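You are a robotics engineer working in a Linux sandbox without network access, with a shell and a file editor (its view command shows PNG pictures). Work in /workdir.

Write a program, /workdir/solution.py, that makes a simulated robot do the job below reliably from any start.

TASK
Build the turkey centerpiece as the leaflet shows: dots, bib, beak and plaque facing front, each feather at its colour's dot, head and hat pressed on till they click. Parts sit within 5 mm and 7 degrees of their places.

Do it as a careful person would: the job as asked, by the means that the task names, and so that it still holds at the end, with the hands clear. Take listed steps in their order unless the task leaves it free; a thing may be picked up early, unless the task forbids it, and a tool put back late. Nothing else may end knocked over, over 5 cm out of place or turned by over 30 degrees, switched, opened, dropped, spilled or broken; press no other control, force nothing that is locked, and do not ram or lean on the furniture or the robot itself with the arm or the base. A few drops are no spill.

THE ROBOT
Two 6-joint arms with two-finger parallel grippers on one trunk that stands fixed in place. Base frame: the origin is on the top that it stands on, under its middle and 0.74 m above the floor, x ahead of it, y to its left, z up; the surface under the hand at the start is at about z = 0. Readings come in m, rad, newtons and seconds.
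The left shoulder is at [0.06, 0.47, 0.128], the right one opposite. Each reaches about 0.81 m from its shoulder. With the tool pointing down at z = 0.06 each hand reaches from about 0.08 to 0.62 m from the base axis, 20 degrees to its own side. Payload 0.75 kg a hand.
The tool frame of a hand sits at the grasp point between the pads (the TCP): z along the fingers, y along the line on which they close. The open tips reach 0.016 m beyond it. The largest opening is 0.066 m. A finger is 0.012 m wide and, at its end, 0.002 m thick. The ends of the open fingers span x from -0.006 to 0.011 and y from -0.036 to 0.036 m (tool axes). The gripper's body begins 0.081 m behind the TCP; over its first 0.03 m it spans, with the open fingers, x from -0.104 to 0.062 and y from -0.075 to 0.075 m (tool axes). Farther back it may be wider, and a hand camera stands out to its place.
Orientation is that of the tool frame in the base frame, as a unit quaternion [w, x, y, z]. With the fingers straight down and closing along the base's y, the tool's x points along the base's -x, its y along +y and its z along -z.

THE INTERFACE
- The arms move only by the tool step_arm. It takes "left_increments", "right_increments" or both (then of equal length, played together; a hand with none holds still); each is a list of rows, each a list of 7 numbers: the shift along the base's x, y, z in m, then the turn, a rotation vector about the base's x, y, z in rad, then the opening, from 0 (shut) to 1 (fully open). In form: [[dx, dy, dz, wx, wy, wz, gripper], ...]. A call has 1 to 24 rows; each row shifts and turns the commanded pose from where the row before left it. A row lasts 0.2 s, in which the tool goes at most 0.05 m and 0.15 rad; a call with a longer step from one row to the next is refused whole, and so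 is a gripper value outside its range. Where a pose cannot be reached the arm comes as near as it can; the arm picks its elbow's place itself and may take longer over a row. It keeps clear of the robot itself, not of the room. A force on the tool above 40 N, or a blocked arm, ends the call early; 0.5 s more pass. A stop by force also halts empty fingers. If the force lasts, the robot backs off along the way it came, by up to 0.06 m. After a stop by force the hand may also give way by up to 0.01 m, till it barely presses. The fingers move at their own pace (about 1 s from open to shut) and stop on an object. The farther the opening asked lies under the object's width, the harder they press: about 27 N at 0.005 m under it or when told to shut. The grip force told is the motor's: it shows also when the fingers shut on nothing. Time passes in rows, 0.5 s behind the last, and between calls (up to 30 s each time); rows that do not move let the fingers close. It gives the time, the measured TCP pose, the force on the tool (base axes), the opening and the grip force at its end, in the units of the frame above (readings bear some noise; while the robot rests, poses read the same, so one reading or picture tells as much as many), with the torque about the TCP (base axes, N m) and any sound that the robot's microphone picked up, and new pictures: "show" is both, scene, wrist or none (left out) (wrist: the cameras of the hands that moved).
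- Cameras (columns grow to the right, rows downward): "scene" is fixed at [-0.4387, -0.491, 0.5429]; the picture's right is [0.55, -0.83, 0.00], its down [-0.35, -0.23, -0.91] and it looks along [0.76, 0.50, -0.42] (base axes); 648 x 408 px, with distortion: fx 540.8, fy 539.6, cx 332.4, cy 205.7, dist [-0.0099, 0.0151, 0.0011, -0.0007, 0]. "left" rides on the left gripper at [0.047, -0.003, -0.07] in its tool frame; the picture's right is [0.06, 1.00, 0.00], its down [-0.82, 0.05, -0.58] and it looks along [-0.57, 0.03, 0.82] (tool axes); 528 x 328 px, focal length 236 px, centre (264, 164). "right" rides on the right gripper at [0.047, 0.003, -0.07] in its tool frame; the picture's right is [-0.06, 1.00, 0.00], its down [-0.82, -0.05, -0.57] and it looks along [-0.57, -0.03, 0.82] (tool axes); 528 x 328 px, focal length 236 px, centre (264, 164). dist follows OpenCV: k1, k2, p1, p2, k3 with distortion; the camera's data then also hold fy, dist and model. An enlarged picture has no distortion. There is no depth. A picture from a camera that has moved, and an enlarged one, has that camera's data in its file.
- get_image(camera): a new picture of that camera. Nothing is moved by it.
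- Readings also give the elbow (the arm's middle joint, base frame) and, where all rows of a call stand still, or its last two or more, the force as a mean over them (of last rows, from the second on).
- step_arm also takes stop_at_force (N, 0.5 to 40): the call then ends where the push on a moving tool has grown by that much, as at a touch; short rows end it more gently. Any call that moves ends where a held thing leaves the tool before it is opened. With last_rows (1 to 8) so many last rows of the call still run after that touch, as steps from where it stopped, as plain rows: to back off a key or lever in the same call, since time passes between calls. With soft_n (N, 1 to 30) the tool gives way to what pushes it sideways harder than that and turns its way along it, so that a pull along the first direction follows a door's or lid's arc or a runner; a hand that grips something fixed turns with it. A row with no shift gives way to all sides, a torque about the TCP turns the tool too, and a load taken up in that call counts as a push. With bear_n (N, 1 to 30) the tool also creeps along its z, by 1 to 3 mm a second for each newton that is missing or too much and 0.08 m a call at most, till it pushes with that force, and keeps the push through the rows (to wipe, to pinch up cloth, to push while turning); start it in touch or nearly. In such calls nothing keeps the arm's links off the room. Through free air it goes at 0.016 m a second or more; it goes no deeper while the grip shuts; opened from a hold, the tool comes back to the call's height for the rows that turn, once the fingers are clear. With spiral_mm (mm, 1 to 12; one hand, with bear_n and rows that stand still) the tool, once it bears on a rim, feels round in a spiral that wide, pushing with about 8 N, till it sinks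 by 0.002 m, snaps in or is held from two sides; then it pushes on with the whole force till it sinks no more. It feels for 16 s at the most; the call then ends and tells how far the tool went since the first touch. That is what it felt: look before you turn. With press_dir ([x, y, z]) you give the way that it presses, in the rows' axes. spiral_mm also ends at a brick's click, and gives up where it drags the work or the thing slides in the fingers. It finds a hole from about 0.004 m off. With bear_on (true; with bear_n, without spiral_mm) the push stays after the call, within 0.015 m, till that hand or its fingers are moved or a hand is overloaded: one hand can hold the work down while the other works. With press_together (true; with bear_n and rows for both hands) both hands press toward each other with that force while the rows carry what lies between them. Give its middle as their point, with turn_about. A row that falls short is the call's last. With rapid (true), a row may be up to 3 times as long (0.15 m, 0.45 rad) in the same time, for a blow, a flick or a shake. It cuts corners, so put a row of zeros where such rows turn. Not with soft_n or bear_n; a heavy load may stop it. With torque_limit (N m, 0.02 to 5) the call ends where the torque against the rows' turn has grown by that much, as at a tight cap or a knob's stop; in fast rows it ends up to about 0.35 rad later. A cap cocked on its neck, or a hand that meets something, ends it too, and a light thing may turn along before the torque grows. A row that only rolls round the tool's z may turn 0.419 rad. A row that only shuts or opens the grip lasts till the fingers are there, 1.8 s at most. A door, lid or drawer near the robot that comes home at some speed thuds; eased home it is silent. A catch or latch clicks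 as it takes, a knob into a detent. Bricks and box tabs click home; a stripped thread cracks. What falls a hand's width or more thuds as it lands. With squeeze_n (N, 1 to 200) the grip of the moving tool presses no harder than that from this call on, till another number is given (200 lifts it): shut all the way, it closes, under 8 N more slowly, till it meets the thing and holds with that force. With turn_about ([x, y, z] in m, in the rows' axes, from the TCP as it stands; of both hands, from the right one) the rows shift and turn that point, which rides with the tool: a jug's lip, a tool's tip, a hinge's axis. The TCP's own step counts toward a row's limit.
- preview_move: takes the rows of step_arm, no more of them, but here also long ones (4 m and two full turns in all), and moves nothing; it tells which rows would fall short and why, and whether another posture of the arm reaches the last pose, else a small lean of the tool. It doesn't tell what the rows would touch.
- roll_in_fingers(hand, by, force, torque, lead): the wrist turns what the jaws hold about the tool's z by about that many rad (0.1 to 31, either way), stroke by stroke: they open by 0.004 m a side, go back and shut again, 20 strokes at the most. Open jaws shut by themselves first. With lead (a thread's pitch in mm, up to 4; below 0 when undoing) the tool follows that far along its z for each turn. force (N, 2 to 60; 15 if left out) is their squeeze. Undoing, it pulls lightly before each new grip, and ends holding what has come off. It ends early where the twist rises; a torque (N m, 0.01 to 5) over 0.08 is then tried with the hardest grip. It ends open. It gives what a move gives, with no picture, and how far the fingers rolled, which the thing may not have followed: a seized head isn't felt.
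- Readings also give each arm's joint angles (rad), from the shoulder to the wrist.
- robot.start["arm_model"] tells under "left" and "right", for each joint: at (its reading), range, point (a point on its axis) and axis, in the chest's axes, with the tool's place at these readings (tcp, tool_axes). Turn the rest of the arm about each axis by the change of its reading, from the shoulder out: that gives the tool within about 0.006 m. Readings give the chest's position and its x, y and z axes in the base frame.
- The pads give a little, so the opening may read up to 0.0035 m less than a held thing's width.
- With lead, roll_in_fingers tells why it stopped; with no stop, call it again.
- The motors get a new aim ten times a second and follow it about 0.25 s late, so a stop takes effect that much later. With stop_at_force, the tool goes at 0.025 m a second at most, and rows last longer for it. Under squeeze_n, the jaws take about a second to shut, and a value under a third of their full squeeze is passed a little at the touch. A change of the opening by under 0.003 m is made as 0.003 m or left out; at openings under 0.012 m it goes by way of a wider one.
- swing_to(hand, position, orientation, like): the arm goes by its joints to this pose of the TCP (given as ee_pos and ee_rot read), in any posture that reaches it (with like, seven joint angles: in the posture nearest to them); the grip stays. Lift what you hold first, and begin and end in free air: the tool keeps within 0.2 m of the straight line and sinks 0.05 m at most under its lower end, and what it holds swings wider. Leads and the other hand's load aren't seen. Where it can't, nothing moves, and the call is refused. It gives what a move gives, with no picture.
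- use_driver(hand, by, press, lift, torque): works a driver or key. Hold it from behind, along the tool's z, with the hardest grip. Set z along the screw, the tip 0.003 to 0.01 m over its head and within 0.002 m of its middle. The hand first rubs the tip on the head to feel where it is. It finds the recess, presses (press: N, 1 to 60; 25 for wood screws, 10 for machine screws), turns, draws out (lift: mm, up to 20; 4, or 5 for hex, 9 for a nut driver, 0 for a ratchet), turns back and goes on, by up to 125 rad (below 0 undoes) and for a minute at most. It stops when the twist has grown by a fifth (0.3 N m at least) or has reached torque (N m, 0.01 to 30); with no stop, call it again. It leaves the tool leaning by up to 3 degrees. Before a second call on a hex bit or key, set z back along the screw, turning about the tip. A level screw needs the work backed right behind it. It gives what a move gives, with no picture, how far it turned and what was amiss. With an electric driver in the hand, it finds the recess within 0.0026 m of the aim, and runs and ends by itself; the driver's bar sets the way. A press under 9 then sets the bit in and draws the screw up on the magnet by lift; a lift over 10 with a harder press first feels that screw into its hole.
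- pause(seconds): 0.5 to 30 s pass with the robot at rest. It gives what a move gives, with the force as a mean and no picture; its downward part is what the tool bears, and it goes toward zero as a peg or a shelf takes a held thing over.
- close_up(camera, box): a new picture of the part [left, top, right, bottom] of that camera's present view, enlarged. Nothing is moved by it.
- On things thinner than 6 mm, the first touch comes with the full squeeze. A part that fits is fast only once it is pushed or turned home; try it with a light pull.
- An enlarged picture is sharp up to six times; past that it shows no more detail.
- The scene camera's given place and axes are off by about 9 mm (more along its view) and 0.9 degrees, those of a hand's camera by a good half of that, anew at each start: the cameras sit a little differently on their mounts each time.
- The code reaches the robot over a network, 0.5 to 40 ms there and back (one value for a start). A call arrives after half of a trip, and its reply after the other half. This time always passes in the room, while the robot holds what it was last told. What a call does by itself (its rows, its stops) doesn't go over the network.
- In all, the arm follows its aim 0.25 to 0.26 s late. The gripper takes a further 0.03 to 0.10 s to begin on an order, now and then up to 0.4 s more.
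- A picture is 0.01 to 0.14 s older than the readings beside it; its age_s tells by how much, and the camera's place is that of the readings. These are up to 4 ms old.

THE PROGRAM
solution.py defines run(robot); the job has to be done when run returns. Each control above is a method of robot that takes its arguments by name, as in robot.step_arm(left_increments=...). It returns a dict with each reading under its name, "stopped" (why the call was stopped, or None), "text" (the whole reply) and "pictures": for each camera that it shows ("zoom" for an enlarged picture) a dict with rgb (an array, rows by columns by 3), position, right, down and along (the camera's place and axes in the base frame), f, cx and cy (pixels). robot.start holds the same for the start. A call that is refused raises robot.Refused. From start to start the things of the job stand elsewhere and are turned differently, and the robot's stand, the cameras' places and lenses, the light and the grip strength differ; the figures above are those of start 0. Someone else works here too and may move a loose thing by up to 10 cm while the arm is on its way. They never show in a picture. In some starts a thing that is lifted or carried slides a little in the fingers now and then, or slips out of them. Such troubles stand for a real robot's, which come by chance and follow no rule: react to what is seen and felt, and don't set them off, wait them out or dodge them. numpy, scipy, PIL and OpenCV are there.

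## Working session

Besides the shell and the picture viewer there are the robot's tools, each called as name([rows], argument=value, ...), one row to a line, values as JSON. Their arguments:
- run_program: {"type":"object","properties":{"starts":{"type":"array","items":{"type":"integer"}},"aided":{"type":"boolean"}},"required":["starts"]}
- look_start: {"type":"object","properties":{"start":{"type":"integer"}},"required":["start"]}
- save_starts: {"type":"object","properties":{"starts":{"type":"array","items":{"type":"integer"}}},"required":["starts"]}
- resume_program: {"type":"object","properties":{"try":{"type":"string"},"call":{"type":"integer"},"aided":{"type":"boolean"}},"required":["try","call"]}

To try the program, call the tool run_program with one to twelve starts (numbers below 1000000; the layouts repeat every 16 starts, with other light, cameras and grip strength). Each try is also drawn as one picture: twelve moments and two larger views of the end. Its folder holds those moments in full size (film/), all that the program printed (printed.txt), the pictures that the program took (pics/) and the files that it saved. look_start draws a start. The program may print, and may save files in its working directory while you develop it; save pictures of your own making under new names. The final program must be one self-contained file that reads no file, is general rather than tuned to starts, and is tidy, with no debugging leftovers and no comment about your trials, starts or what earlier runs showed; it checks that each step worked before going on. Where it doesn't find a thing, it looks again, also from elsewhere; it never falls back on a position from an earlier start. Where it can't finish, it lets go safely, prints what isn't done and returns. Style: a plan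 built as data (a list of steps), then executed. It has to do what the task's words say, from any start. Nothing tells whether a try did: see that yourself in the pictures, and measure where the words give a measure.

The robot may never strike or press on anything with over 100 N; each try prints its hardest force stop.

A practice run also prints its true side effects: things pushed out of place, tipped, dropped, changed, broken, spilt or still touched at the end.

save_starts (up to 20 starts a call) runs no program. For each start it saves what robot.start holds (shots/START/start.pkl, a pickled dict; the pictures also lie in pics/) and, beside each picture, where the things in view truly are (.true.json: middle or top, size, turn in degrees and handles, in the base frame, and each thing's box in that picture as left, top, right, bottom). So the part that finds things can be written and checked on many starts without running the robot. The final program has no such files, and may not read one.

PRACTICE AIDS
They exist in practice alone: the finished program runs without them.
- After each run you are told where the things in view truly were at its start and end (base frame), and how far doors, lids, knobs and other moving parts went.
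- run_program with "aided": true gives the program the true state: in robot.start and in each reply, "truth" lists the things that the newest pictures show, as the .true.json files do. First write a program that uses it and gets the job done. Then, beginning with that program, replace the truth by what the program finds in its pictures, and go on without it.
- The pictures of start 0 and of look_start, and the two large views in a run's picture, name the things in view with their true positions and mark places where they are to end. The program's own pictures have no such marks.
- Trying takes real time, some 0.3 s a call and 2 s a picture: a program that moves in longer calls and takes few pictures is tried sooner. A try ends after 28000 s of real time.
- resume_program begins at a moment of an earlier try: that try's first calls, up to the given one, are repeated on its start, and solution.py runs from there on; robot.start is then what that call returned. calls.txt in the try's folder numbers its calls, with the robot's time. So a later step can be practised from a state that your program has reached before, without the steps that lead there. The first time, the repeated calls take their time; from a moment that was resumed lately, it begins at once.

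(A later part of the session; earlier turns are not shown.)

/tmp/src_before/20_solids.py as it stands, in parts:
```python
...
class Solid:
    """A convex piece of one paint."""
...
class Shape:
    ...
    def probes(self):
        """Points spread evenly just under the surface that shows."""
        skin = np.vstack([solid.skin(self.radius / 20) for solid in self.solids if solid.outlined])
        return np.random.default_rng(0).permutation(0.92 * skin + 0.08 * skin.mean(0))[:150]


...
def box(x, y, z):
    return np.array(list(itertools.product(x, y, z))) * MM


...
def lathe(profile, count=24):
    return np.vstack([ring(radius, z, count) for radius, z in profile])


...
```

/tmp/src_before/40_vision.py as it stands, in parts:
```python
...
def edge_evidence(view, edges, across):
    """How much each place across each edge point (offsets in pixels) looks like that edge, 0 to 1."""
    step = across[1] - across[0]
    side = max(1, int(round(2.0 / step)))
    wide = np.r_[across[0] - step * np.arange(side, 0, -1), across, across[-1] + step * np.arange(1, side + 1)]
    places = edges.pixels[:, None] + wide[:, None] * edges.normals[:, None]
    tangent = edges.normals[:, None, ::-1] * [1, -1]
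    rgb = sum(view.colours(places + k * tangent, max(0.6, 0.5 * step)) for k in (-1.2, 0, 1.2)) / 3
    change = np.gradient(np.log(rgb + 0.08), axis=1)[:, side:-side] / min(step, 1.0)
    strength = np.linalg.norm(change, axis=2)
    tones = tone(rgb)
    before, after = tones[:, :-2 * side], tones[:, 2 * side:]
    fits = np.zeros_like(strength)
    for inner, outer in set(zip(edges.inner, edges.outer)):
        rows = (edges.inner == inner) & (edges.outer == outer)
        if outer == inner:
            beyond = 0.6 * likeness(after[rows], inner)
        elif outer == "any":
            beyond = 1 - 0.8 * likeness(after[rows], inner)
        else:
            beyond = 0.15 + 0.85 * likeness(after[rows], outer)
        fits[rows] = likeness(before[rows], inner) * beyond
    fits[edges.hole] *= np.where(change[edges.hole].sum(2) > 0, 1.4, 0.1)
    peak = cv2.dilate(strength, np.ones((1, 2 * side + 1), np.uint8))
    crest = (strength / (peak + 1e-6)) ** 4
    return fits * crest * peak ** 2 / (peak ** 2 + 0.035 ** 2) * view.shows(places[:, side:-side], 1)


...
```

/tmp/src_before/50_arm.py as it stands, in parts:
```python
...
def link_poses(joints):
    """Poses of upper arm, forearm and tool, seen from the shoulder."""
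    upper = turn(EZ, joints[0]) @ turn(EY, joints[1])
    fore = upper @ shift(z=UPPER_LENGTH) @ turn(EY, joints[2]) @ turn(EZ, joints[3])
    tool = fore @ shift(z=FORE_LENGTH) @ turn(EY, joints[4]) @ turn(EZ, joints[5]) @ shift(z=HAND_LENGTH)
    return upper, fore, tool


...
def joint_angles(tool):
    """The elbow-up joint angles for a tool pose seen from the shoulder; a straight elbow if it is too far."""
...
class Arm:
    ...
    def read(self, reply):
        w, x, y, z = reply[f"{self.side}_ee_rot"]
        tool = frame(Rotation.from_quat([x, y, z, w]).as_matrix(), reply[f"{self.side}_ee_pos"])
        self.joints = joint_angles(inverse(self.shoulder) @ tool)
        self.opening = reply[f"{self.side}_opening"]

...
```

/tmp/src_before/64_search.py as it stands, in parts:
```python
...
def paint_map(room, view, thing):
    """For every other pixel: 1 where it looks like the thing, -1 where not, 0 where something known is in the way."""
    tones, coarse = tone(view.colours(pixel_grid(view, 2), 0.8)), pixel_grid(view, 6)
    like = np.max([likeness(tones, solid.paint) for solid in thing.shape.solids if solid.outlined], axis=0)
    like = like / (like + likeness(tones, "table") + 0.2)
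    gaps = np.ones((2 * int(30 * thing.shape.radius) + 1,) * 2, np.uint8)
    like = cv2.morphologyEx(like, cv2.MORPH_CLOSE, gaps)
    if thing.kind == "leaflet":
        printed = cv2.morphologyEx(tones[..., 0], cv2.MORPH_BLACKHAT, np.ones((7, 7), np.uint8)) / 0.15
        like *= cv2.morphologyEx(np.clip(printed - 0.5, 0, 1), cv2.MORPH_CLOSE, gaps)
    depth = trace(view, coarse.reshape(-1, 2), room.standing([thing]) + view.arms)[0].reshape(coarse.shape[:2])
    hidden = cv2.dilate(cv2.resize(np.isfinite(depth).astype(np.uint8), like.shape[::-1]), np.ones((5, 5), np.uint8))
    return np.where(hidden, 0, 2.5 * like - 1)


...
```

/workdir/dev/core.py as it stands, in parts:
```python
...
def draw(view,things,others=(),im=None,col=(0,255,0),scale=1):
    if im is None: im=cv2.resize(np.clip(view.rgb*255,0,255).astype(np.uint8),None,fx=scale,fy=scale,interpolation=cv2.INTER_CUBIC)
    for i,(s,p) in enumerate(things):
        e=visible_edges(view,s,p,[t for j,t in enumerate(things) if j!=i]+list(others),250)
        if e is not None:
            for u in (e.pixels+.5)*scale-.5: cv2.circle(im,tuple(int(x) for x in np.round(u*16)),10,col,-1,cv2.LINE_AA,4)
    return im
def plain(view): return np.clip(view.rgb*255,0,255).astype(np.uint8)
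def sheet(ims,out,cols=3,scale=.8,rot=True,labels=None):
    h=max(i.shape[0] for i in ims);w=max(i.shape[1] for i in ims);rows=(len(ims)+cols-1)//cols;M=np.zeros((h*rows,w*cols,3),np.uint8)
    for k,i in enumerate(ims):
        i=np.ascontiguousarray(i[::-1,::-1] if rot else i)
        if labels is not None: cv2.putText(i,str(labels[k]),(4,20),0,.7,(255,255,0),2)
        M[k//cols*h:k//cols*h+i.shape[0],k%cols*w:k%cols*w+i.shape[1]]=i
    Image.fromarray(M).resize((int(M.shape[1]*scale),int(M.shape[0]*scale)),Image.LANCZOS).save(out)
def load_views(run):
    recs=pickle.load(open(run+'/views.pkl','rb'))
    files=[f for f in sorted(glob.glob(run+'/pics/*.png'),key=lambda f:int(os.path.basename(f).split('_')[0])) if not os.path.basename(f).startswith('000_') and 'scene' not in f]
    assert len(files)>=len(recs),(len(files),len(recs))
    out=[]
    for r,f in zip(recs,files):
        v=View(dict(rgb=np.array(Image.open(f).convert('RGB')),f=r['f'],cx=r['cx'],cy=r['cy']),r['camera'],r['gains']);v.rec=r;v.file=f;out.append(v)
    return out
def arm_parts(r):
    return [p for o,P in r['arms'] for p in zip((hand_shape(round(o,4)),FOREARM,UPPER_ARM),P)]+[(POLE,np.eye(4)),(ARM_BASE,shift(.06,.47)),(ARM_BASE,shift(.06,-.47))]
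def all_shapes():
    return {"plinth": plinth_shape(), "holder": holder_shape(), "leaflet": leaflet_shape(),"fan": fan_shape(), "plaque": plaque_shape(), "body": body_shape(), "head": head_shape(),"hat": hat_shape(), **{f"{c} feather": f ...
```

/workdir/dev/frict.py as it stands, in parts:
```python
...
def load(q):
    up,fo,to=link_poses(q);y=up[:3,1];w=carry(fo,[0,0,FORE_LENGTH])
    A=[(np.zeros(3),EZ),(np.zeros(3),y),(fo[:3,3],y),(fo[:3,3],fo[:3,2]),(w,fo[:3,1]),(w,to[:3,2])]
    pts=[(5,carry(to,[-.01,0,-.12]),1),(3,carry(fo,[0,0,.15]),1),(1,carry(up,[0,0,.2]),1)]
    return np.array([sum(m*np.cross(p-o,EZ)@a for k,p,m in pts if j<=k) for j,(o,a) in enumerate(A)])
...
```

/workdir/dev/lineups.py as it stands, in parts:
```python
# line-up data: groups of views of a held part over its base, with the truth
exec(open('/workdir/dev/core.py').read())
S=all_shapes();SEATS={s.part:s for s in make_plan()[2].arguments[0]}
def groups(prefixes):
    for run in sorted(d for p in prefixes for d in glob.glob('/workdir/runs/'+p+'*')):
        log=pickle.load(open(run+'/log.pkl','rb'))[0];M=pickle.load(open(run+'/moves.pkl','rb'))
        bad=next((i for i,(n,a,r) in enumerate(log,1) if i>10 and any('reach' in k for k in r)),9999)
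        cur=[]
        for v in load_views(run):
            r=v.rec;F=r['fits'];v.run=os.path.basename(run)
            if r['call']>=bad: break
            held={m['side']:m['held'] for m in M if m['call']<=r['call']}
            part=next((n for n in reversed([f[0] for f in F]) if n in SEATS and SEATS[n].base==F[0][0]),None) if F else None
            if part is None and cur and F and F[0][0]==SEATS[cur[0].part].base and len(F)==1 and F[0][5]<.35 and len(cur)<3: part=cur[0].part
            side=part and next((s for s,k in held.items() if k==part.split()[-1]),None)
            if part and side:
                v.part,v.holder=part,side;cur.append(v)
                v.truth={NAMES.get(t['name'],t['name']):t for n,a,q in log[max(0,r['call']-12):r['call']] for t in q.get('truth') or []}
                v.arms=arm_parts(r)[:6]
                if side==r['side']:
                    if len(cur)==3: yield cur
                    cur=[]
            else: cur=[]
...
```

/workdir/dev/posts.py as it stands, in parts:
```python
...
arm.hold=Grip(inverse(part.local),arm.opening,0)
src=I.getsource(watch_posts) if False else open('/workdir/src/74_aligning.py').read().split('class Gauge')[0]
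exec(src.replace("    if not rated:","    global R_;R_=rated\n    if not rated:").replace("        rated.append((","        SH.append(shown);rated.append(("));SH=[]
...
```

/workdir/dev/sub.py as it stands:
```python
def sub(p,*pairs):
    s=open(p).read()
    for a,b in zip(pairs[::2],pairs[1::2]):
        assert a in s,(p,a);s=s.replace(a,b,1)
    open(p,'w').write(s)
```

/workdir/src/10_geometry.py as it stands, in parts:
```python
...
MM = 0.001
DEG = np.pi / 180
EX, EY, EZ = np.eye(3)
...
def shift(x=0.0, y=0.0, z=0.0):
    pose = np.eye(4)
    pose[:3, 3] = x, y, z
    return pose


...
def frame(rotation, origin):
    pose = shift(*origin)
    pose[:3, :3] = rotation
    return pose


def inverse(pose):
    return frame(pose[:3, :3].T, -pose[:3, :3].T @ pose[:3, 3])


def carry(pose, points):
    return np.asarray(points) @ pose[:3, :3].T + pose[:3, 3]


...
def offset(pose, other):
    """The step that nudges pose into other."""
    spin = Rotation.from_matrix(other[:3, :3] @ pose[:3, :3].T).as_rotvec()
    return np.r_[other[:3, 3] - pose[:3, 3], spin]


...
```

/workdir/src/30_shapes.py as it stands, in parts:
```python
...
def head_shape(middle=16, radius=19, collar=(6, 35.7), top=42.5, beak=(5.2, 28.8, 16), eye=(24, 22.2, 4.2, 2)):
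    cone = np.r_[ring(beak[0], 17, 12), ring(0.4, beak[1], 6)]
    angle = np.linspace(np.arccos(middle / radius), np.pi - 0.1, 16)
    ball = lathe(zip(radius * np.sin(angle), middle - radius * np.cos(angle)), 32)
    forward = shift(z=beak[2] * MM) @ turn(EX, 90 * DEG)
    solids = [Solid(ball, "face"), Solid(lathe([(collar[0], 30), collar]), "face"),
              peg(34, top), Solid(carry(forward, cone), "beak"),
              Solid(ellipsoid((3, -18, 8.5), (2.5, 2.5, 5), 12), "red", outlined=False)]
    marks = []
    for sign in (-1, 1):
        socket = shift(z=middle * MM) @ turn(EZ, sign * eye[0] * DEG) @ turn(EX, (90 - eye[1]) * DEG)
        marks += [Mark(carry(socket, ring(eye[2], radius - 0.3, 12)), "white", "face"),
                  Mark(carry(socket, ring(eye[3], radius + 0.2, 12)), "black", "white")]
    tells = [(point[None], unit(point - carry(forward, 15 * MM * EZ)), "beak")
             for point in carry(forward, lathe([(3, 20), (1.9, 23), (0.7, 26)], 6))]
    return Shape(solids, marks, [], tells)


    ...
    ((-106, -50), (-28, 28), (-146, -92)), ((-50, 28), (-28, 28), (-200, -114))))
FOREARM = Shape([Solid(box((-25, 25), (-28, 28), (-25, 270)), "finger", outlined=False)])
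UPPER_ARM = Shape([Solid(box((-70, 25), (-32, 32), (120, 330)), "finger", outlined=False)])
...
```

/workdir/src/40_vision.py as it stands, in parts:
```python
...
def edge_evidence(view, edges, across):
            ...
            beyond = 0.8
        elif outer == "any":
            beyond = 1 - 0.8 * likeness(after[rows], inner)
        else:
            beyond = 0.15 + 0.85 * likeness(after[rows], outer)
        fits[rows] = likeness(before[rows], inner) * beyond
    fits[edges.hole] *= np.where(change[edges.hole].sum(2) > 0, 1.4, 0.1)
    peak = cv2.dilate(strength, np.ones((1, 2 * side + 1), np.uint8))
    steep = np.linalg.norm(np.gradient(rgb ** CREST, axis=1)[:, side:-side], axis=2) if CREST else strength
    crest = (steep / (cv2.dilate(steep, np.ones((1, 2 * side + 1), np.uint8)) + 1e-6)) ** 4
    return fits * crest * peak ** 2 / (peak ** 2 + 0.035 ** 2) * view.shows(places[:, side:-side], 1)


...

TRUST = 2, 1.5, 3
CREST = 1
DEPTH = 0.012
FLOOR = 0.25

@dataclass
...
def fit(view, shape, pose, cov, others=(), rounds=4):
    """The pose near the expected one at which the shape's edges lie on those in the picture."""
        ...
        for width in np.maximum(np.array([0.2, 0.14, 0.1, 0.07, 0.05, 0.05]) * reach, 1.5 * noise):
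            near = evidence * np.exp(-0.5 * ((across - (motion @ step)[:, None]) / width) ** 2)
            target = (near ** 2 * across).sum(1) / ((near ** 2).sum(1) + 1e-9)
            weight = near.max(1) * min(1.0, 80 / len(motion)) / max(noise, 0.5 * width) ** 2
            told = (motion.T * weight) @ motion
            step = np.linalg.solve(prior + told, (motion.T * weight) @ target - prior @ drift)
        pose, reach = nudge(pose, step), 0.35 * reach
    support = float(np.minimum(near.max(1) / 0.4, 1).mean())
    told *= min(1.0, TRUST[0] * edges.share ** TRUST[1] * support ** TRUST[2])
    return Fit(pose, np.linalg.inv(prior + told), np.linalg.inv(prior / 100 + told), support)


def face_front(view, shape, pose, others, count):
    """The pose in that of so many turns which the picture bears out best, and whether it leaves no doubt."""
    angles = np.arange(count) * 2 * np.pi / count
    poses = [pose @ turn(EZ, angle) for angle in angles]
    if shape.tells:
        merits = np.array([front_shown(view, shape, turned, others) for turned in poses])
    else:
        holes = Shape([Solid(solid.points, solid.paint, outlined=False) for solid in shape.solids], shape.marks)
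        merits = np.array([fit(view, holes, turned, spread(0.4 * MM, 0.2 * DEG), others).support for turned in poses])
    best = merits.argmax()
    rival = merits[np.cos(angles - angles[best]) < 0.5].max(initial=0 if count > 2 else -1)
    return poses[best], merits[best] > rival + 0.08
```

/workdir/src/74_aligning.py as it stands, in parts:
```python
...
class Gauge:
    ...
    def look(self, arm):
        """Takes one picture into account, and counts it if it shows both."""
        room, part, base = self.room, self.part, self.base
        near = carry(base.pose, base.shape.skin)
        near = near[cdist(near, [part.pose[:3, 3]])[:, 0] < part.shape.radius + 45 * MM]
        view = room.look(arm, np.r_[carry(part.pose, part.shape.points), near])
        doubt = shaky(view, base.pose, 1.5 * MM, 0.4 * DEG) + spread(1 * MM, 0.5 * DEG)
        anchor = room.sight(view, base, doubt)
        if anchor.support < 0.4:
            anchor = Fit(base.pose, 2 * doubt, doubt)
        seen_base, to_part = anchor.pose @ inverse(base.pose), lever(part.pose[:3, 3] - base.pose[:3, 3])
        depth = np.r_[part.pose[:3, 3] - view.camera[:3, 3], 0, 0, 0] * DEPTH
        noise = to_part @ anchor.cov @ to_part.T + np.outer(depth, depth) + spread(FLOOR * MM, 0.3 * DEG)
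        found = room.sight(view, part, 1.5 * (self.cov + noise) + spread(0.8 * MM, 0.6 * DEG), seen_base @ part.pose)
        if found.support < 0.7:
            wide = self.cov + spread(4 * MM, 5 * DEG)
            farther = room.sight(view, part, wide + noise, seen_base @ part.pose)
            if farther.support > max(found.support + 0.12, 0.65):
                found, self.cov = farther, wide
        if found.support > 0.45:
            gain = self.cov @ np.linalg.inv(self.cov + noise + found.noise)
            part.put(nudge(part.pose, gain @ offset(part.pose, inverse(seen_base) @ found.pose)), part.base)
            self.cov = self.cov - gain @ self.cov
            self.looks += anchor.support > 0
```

```bash
cd /workdir && cat > /tmp/ed.py <<'EOF'
exec(open('/workdir/dev/sub.py').read())
sub('src/40_vision.py','''    steep = np.linalg.norm(np.gradient(rgb ** CREST, axis=1)[:, side:-side], axis=2) if CREST else strength
    crest = (steep / (cv2.dilate(steep, np.ones((1, 2 * side + 1), np.uint8)) + 1e-6)) ** 4
''','''    crest = (strength / (peak + 1e-6)) ** 4
''','CREST = 1\n','')
EOF
python3 /tmp/ed.py; python3 - <<'EOF'
import json,glob
for n in (0,5):
  T={t['name']:t for f in glob.glob(f'/workdir/shots/{n}/pics/*.true.json') for t in json.load(open(f))['things']}
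  for k in ('thanks plaque','turkey body','turkey plinth','tail fan','yellow feather'):
    if k in T: print({a:b for a,b in T[k].items() if a in('name','size','centre','foot_top_z')})
EOF
K="plaque" V=1 python3 dev/replay.py 021 022 | cut -c1-130 | head -20;  python3 dev/reshow.py 022_start0:951 022_start0:955 021_start4:616 021_start4:620
```

```text
{'name': 'thanks plaque', 'centre': [0.203, -0.305, 0.018], 'size': [0.12, 0.012, 0.036], 'foot_top_z': [0.0, 0.036]}
{'name': 'turkey body', 'centre': [0.488, -0.025, 0.045], 'size': [0.056, 0.05, 0.091], 'foot_top_z': [0.0, 0.091]}
{'name': 'turkey plinth', 'centre': [0.206, 0.073, 0.016], 'size': [0.21, 0.164, 0.032], 'foot_top_z': [0.0, 0.032]}
{'name': 'tail fan', 'centre': [0.428, -0.274, 0.041], 'size': [0.132, 0.019, 0.082], 'foot_top_z': [0.0, 0.082]}
{'name': 'yellow feather', 'centre': [0.434, 0.329, 0.066], 'size': [0.032, 0.008, 0.119], 'foot_top_z': [0.006, 0.125]}
{'name': 'thanks plaque', 'centre': [0.279, -0.153, 0.018], 'size': [0.12, 0.012, 0.036], 'foot_top_z': [0.0, 0.036]}
{'name': 'turkey body', 'centre': [0.101, -0.091, 0.045], 'size': [0.056, 0.05, 0.091], 'foot_top_z': [0.0, 0.091]}
{'name': 'turkey plinth', 'centre': [0.275, 0.09, 0.016], 'size': [0.21, 0.164, 0.032], 'foot_top_z': [0.0, 0.032]}
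{'name': 'tail fan', 'centre': [0.472, -0.252, 0.041], 'size': [0.132, 0.019, 0.082], 'foot_top_z': [0.0, 0.082]}
{'name': 'yellow feather', 'centre': [0.365, 0.275, 0.066], 'size': [0.032, 0.008, 0.119], 'foot_top_z': [0.006, 0.125]}
021_start3 plaque
   702 l look [0.7 0.5 0.5] 0.74/0.86 err [-0.9 -1.3  0.1 -0.9 -1.1] sd [1.7 1.2 1.4] 0.5
   706 l look [0.7 0.2 0.7] 0.88/0.82 err [-0.7 -0.3  1.1 -0.7 -1. ] sd [0.9 0.5 0.9] 0.3
   707 r look [-0.2 -0.3  0.9] 0.63/0.81 err [-0.4 -0.2  1.3 -0.7 -1. ] sd [0.7 0.4 0.7] 0.3
021_start4 plaque
   616 l look [0.8 0.4 0.5] 0.79/0.91 err [-0.1 -0.9 -0.  -0.7 -1.2] sd [1.8 1.  1.4] 0.5
   620 l look [ 0.7 -0.2  0.7] 0.81/0.92 err [ 1.8  0.6  2.1 -0.4  0.1] sd [0.7 0.3 0.7] 0.3
   621 r look [-0.2 -0.3  0.9] 0.59/0.79 err [ 1.8  0.4  2.  -0.4  0.2] sd [0.6 0.3 0.6] 0.3
021_start5 plaque
   577 l look [0.8 0.4 0.5] 0.58/0.85 err [-0.5  0.1  1.5 -0.7 -1.3] sd [1.9 1.3 1.5] 0.6
   581 l look [ 0.7 -0.1  0.7] 0.81/0.82 err [-0.7 -0.5  1.2 -0.4 -0.8] sd [0.9 0.4 0.9] 0.3
   582 r look [-0.3 -0.3  0.9] 0.77/0.73 err [-0.7 -0.4  1.3 -0.4 -0.9] sd [0.8 0.3 0.7] 0.3
021_start5 plaque
   594 l look [ 0.7 -0.2  0.7] 0.79/0.86 err [ 5.7 -1.8  4.9 -0.6  0.2] sd [1.5 0.6 1.7] 0.4
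   598 l look [0.8 0.4 0.5] 0.73/0.87 err [ 2.9  0.2  1.9 -0.3 -0.3] sd [0.8 0.3 0.7] 0.3
   599 r look [-0.3 -0.3  0.9] 0.79/0.74 err [ 2.9  0.1  1.9 -0.2 -0.2] sd [0.6 0.3 0.6] 0.3
022_start0 plaque
   951 l look [0.7 0.4 0.5] 0.76/0.84 err [-0.9 -1.8  0.2 -0.8 -1.6] sd [1.8 1.1 1.4] 0.5
   955 l look [ 0.7 -0.1  0.7] 0.83/0.94 err [ 2.3 -0.7  2.8 -0.4  0. ] sd [0.7 0.3 0.7] 0.3
   956 r look [-0.8 -0.2  0.6] 0.86/0.96 err [ 1.1 -0.7  1.6 -0.4 -0. ] sd [0.4 0.3 0.4] 0.2
022_start0:951 plinth 0.76 [-1.5  1.9  0.6] [-0.1 -0.1  0.3]
022_start0:951 plaque 0.84 [-5.2 -3.5 -2.2] [-1.9  1.2 -1. ]
022_start0:955 plinth 0.83 [-1.9  1.7  0.5] [ 0.  -0.   0.2]
022_start0:955 plaque 0.86 [3.5 0.7 2.3] [-0.2 -0.3 -0.1]
021_start4:616 plinth 0.79 [-0.1 -0.6  1. ] [-0.1  0.   0. ]
021_start4:616 plaque 0.91 [-2.4 -2.4 -3.5] [-1.2  0.3 -0.9]
021_start4:620 plinth 0.80 [-0.4 -0.3  0.8] [ 0.   0.1 -0. ]
021_start4:620 plaque 0.82 [4.9 1.1 0.1] [ 0.4 -1.3 -0.2]
```

View /workdir/pics/a.png

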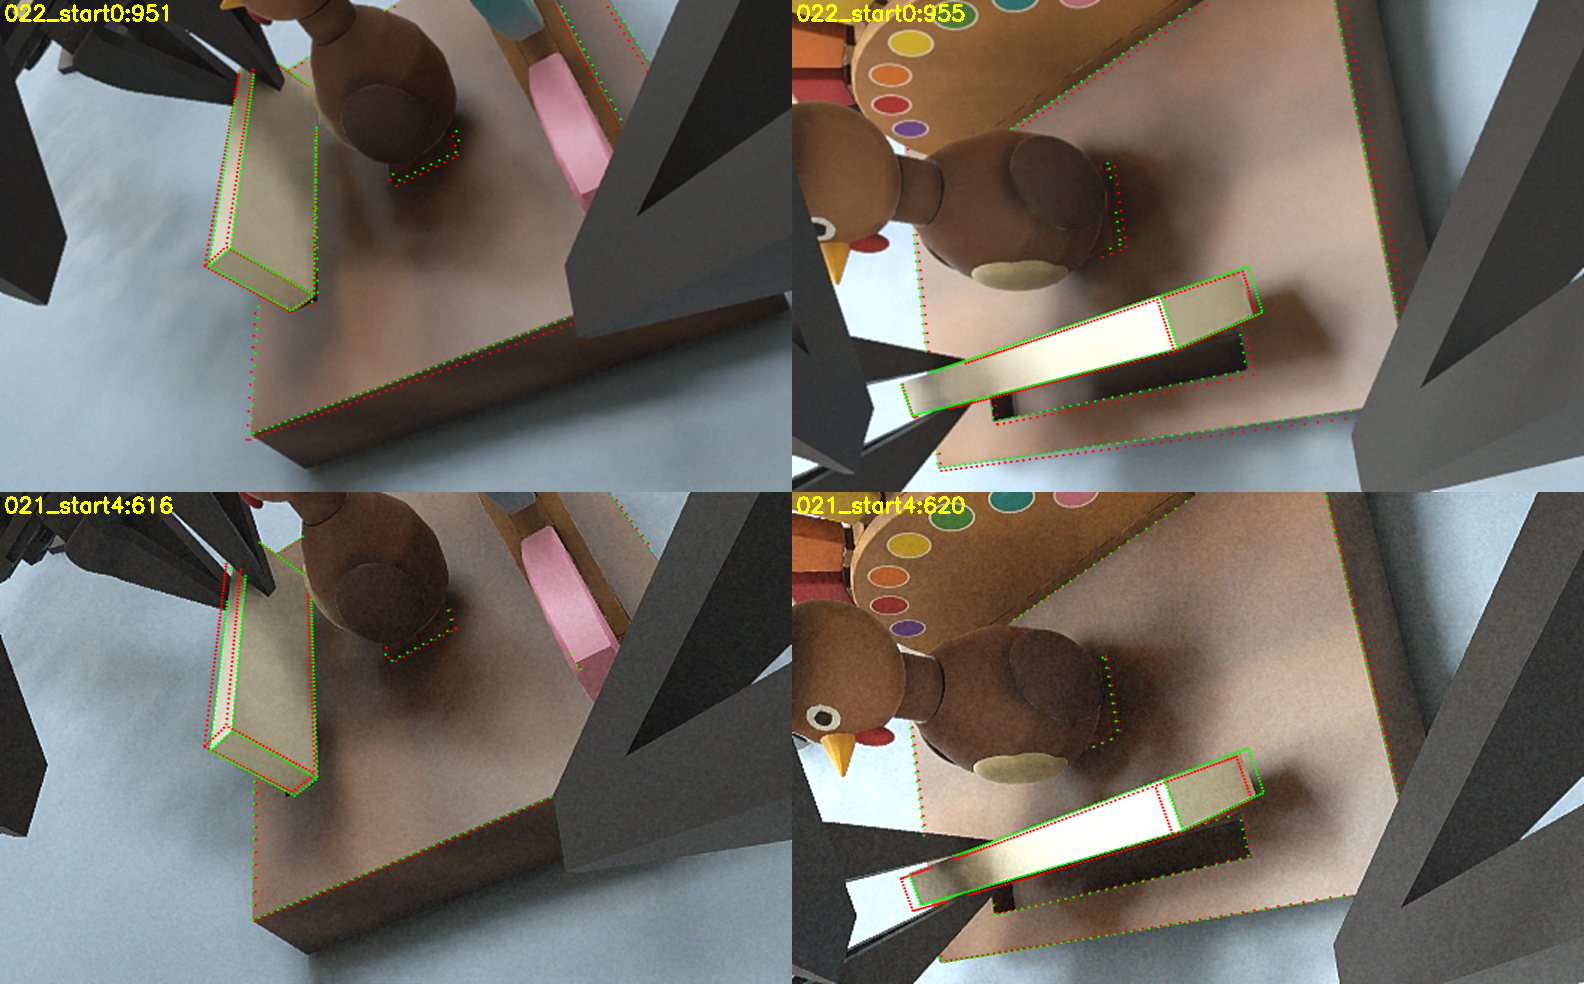

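```bash
cd /workdir && cat runs/022_start9/printed.txt | cut -c1-260 | head -12; tail -14 runs/022_start9/dev.txt | cut -c1-200; tail -12 runs/022_start9/calls.txt | cut -c1-200
```

```text
Setback at 'turn the plinth to where both hands reach it': the plinth is not where it was.
Setback at 'fit the yellow feather': the right arm was stopped: out of reach.
Setback at 'fit the yellow feather': swing_to was refused: it found no way there; nothing moved.
Setback at 'fit the yellow feather': the left arm was stopped: out of reach.
Setback at 'fit the yellow feather': swing_to was refused: it found no way there; nothing moved.
Setback at 'fit the yellow feather': swing_to was refused: it found no way there; nothing moved.
Not done: fit the yellow feather; fit the green feather; fit the orange feather; fit the red feather; fit the purple feather; fit the teal feather; fit the pink feather; fit the body; set the head on; press the head home; set the hat on; press the hat home; fi
BAD fan 0.8/0/1 **yel 13.6/1/3 **gre 137.5/67/-20 **ora 336.5/67/-20 **red 261.7/67/-40 **pur 368.2/67/-60 **tea 272.0/67/-40 **pin 185.4/67/-60 **bod 222.7/-104/0 **hea 306.0/-95/0 **hat 399.9/0/0 **pla 339.5/-82/0
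[216] == fit the yellow feather t 498 cpu 29
[222]    recheck sup 0.95 [-1.6 -0.   0.2  0.9 -0.8  0.7]
[224]    recheck sup 0.91 [ 0.5 -0.1  4.1 -2.  -0.4 -0.3]
[227]  took yellow feather left lean 0 op 6.7
[235]    cmp r sup 0.64 0.76 [-0.1  0.1 -1.8  3.4  1.3 -0.2]
[237] !! SETBACK in mount : the right arm was stopped: out of reach
[238] !! SETBACK in free_hands : swing_to was refused: it found no way there; nothing moved
[242] !! SETBACK in mount : the left arm was stopped: out of reach
[244] !! SETBACK in free_hands : swing_to was refused: it found no way there; nothing moved
[246] !! SETBACK in free_hands : swing_to was refused: it found no way there; nothing moved
[249] !! SETBACK in set_down : the left arm was stopped: out of reach
[250] !! SETBACK in clear_hands : the left arm was stopped: out of reach
[250] VERDICT BAD fan 0.8/0/1 **yel 13.6/1/3 **gre 137.5/67/-20 **ora 336.5/67/-20 **red 261.7/67/-40 **pur 368.2/67/-60 **tea 272.0/67/-40 **pin 185.4/67/-60 **bod 222.7/-104/0 **hea 306.0/-95/0 **ha
[250] cpu 31 s, wall 412 s
239 561.1 s step_arm
240 561.8 s swing_to
241 562.6 s swing_to
242 563.7 s step_arm
243 564.4 s step_arm
244 565.2 s swing_to
245 566.1 s step_arm
246 566.9 s swing_to
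247 567.9 s step_arm
248 568.6 s swing_to
249 569.4 s step_arm
250 570.3 s step_arm
```

```bash
cd /workdir && python3 - <<'EOF'
import pickle,numpy as np
np.set_printoptions(precision=3,suppress=True)
log=pickle.load(open('runs/022_start9/log.pkl','rb'))[0]
for i in range(234,250):
    n,a,r=log[i];k=[x for x in r if 'reach' in x or 'meet' in x or 'short' in x]
    print(i+1,n,[x[0] for x in a if 'incr' in x],[len(a[x]) for x in a if 'incr' in x],np.array(r.get('left_ee_pos',[0])),np.array(r.get('right_ee_pos',[0])),[(x+':'+str(r[x]))[:230] for x in k] if i in(236,241,248) else len(k))
EOF
grep -n "" runs/022_start9/calls.txt | sed -n '236,239p'
```

```text
235 close_up [] [] [0] [0] 0
236 step_arm ['r'] [24] [0.242 0.064 0.204] [ 0.299 -0.271  0.474] 0
237 step_arm ['r'] [24] [0.242 0.064 0.204] [0.205 0.014 0.406] ['right hand out of reach, approached as far as the arm can:row 23 (row 23: the arm would meet the other arm; short by 0.008 m and 0.017 rad)']
238 swing_to [] [] [0.242 0.064 0.201] [0.205 0.014 0.406] 0
239 step_arm ['l'] [9] [0.242 0.064 0.2  ] [0.205 0.014 0.406] 1
240 swing_to [] [] [0.243 0.064 0.196] [0.205 0.015 0.406] 0
241 swing_to [] [] [0.242 0.064 0.196] [0.206 0.015 0.4  ] 0
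242 step_arm ['l'] [5] [0.242 0.064 0.196] [0.206 0.015 0.4  ] ['left hand out of reach, approached as far as the arm can:row 1 (row 1: the arm would meet the other arm; short by 0.009 m and 0.017 rad)']
243 step_arm ['l'] [9] [0.242 0.065 0.196] [0.206 0.015 0.4  ] 1
244 swing_to [] [] [0.242 0.064 0.192] [0.206 0.015 0.4  ] 0
245 step_arm ['l'] [9] [0.242 0.065 0.191] [0.206 0.015 0.4  ] 1
246 swing_to [] [] [0.242 0.064 0.188] [0.206 0.015 0.399] 0
247 step_arm ['l'] [9] [0.242 0.064 0.189] [0.206 0.015 0.399] 1
248 swing_to [] [] [0.243 0.063 0.185] [0.206 0.016 0.399] 0
249 step_arm ['l'] [24] [0.243 0.063 0.185] [0.206 0.016 0.399] ['left hand out of reach, approached as far as the arm can:row 1 (row 1: the arm would meet the other arm; short by 0.006 m and 0.017 rad)']
250 step_arm ['l'] [24] [0.243 0.063 0.185] [0.206 0.016 0.399] 1
236:236 554.2 s step_arm
237:237 559.4 s step_arm
238:238 560.1 s swing_to
239:239 561.1 s step_arm
```

```bash
cd /workdir && cat > dev/near.py <<'EOF'
# near.py PREFIXES: least distances between the two arms' link axes along executed paths
exec(open('/workdir/dev/core.py').read())
def pts(q,side):
    u,f,t=shift(.06,.47 if side=='left' else -.47,.128)@link_poses(q)
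    seg=lambda a,b:np.linspace(a,b,16)
    W=carry(f,.3*EZ);P=carry(t,-.08*EZ)
    return dict(upper=seg(u[:3,3],f[:3,3]),fore=seg(f[:3,3],W),palm=seg(W,P),finger=seg(P,t[:3,3]),cam=carry(t,[[.047,0,-.07]]),back=carry(t,[[-.09,0,-.12]]),rail=carry(t,np.linspace([0,-.075,-.1],[0,.075,-.1],9)))
best={}
for run in sorted(d for p in sys.argv[1:] for d in glob.glob('runs/'+p+'*')):
    M=pickle.load(open(run+'/moves.pkl','rb'));cur={}
    for m in M:
        o='left' if m['side']=='right' else 'right'
        if o in cur:
            B=pts(cur[o],o)
            for q in m['path'][::2]:
                A=pts(q,m['side'])
                for a in A:
                    for b in B:
                        d=cdist(A[a],B[b]).min()
                        if d<.13: best.setdefault(tuple(sorted((a,b))),{}).setdefault((run[5:],m['call']),[]).append(d)
        cur[m['side']]=m['q']
for k,v in sorted(best.items()): print(k,*['%d(%s:%d)'%(1000*d,r.replace('_start','/'),c) for d,(r,c) in sorted((min(x),rc) for rc,x in v.items())[:4]])
exec("log=pickle.load(open('runs/022_start9/log.pkl','rb'))[0]");r=log[236][2]
def q_of(s):
    w,x,y,z=r[s+'_ee_rot'];return joint_angles(inverse(shift(.06,.47 if s=='left' else -.47,.128))@frame(Rotation.from_quat([x,y,z,w]).as_matrix(),r[s+'_ee_pos']))
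A,B=pts(q_of('left'),'left'),pts(q_of('right'),'right')
print('refused:',*['%s-%s %d'%(a,b,1000*cdist(A[a],B[b]).min()) for a in A for b in B if cdist(A[a],B[b]).min()<.13])
EOF
python3 dev/near.py 019 021 022
```

```text
('back', 'back') 79(021/0:376) 79(019/14:272) 81(019/14:271) 88(019/14:253)
('back', 'cam') 71(019/0:124) 73(019/0:119) 82(019/0:112) 82(019/0:118)
('back', 'finger') 54(021/0:785) 62(021/0:773) 66(021/0:902) 68(019/5:242)
('back', 'fore') 72(021/0:384) 83(021/4:218) 84(021/4:217) 84(021/3:572)
('back', 'palm') 72(021/0:384) 83(021/4:218) 84(021/4:217) 84(021/3:572)
('back', 'rail') 54(022/2:304) 63(021/0:194) 65(022/2:241) 65(021/0:833)
('cam', 'cam') 100(022/9:218) 106(021/3:288) 108(022/9:203) 108(022/6:283)
('cam', 'finger') 58(022/2:544) 58(022/2:542) 59(022/2:543) 59(022/2:541)
('cam', 'fore') 86(021/0:406) 90(021/0:400) 92(021/0:398) 93(021/0:401)
('cam', 'palm') 90(021/0:400) 91(022/2:547) 91(021/0:406) 91(021/0:398)
('cam', 'rail') 47(021/1:313) 47(021/1:315) 58(019/7:130) 61(021/5:314)
('finger', 'finger') 86(021/3:288) 86(021/5:562) 87(022/9:218) 91(022/0:292)
('finger', 'fore') 36(021/0:348) 39(021/0:342) 41(021/0:343) 42(021/0:353)
('finger', 'palm') 36(021/0:348) 39(021/0:342) 41(021/0:343) 42(021/0:353)
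('finger', 'rail') 35(021/3:235) 44(021/0:306) 49(021/0:390) 49(022/0:546)
('fore', 'fore') 114(021/0:384)
('fore', 'palm') 91(021/0:424) 99(021/0:342) 101(021/0:400) 101(021/0:343)
('fore', 'rail') 41(021/0:398) 44(021/0:400) 45(021/0:399) 45(021/0:402)
('palm', 'palm') 91(021/0:424) 99(021/0:342) 101(021/0:343) 104(021/0:344)
('palm', 'rail') 53(021/0:424) 67(021/0:384) 77(021/3:235) 77(021/0:731)
('rail', 'rail') 44(022/0:240) 44(022/0:241) 45(022/0:234) 45(022/0:237)
refused: fore-palm 129 fore-finger 58 fore-cam 128 palm-palm 129 palm-finger 58 palm-cam 128 rail-finger 112
```

```bash
cd /workdir && cat > /tmp/ed.py <<'EOF'
exec(open('/workdir/dev/sub.py').read())
sub('src/40_vision.py','''TRUST = 2, 1.5, 3
DEPTH = 0.012
FLOOR = 0.25

''','',
'TRUST[0] * edges.share ** TRUST[1] * support ** TRUST[2]','2 * edges.share ** 1.5 * support ** 3',
'''        holes = Shape([Solid(solid.points, solid.paint, outlined=False) for solid in shape.solids], shape.marks)
''','''        holes = Shape(shape.solids, [mark for mark in shape.marks if mark.hole])
''')
sub('src/20_solids.py','for solid in self.solids if solid.outlined])','for solid in self.solids if solid.paint != "any"])')
sub('src/64_search.py','for solid in thing.shape.solids if solid.outlined], axis=0)','for solid in thing.shape.solids if solid.paint != "any"], axis=0)')
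sub('src/30_shapes.py','12), "red", outlined=False)]','12), "any", outlined=False)]',
'''FOREARM = Shape([Solid(box((-25, 25), (-28, 28), (-25, 270)), "finger", outlined=False)])''',
'''FOREARM = Shape([Solid(lathe([(30, -35), (48, 0), (50, 320), (28, 350)], 10), "finger", outlined=False)])''')
sub('src/74_aligning.py','* DEPTH','* 0.012','FLOOR * MM','0.25 * MM')
EOF
python3 /tmp/ed.py && cat > /tmp/p.py <<'EOF'
exec(open('/workdir/dev/core.py').read())
S=all_shapes();D=[]
for run in sorted(glob.glob('runs/022*')+['runs/021_start3','runs/021_start4','runs/021_start5']):
    for v in load_views(run):
        r=v.rec
        if len(r['fits']) and r['fits'][0][0]=='plinth' and (r['call']<110 or len(r['fits'])==1):
            n,p,cov,fp,fc,sup,cnt=r['fits'][0];oth=arm_parts(r)+[(S[m],P) for m,P in r['things'].items() if m!=n]
            f=fit(v,S[n],p,cov,oth);e=offset(fp,f.pose);e[:3]=e[:3]@v.camera[:3,:3]
            D.append((r['call']<110,sup,f.support,*e[:3]/MM,*e[3:]/DEG))
            if np.linalg.norm(e[:2])>2*MM or abs(e[2])>5*MM or f.support<.6: print(run[5:],r['call'],'%.2f %.2f'%(sup,f.support),e[:3]/MM,e[3:]/DEG)
D=np.array(D)
for k in (1,0): print(k,(D[:,0]==k).sum(),D[D[:,0]==k,1:].mean(0),D[D[:,0]==k,1:].std(0))
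EOF
python3 /tmp/p.py
```

```text
021_start3 67 0.73 0.94 [-1.17  1.45 -6.39] [ 0.7   0.78 -0.14]
021_start3 750 0.00 0.00 [0. 0. 0.] [0. 0. 0.]
021_start4 517 0.91 0.77 [-0.31  0.12 -5.06] [-0.11 -0.28  0.04]
021_start5 144 0.27 0.29 [-1.36  0.54 -0.94] [-0.07 -0.34  2.4 ]
022_start1 44 0.41 0.97 [40.15  1.83 19.08] [-1.01  1.25 -0.45]
022_start1 785 0.63 0.94 [ 4.44 -2.77 -1.5 ] [ 0.17 -0.15 -0.05]
022_start1 817 0.63 0.48 [ 0.13 -0.21 -0.3 ] [ 0.09 -0.08 -0.04]
022_start13 63 0.83 0.99 [ 0.26  1.77 -5.07] [-1.11 -0.7  -0.39]
022_start13 560 0.90 0.82 [ 0.89  8.54 -0.28] [-0.27 -0.6   0.18]
022_start2 57 0.91 0.95 [ 1.6  -0.93 -7.26] [-0.84 -0.29 -0.22]
022_start2 87 0.54 0.75 [-2.25  1.53 -9.08] [ 0.51  0.34 -0.16]
022_start6 78 0.88 0.93 [ 0.56  1.47 -6.79] [-0.09  0.85 -0.2 ]
022_start9 156 0.08 0.12 [ 1.08  0.93 -0.31] [ 0.18 -0.12  3.78]
1 153 [ 0.88  0.95  0.27  0.04 -1.06 -0.04  0.06 -0.02] [0.1  0.07 3.25 0.41 2.21 0.29 0.22 0.11]
0 158 [ 0.83  0.87  0.04  0.03 -0.33 -0.01 -0.01  0.05] [0.14 0.13 0.4  0.75 0.69 0.07 0.08 0.36]
```

```bash
cd /workdir && cat > /tmp/v.py <<'EOF'
exec(open('/workdir/dev/core.py').read())
S=all_shapes();ims=[]
for run,c in (('022_start13',560),('021_start4',517)):
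    v={v.rec['call']:v for v in load_views('runs/'+run)}[c];r=v.rec
    im=plain(v);im=np.clip(im*(170/max(np.percentile(im,80),60)),0,255).astype(np.uint8);im=cv2.resize(im,None,fx=1.5,fy=1.5,interpolation=cv2.INTER_CUBIC)
    n,p,cov,fp,fc,sup,cnt=r['fits'][0];oth=arm_parts(r)+[(S[m],P) for m,P in r['things'].items() if m!=n]
    f=fit(v,S[n],p,cov,oth)
    im=draw(v,[(S[n],fp)],oth,im,(255,0,0),1.5);im=draw(v,[(S[n],f.pose)],oth,im,scale=1.5);ims.append(im)
sheet(ims,'pics/a.png',cols=2,scale=1)
EOF
python3 /tmp/v.py
```

```text
(no output)
```

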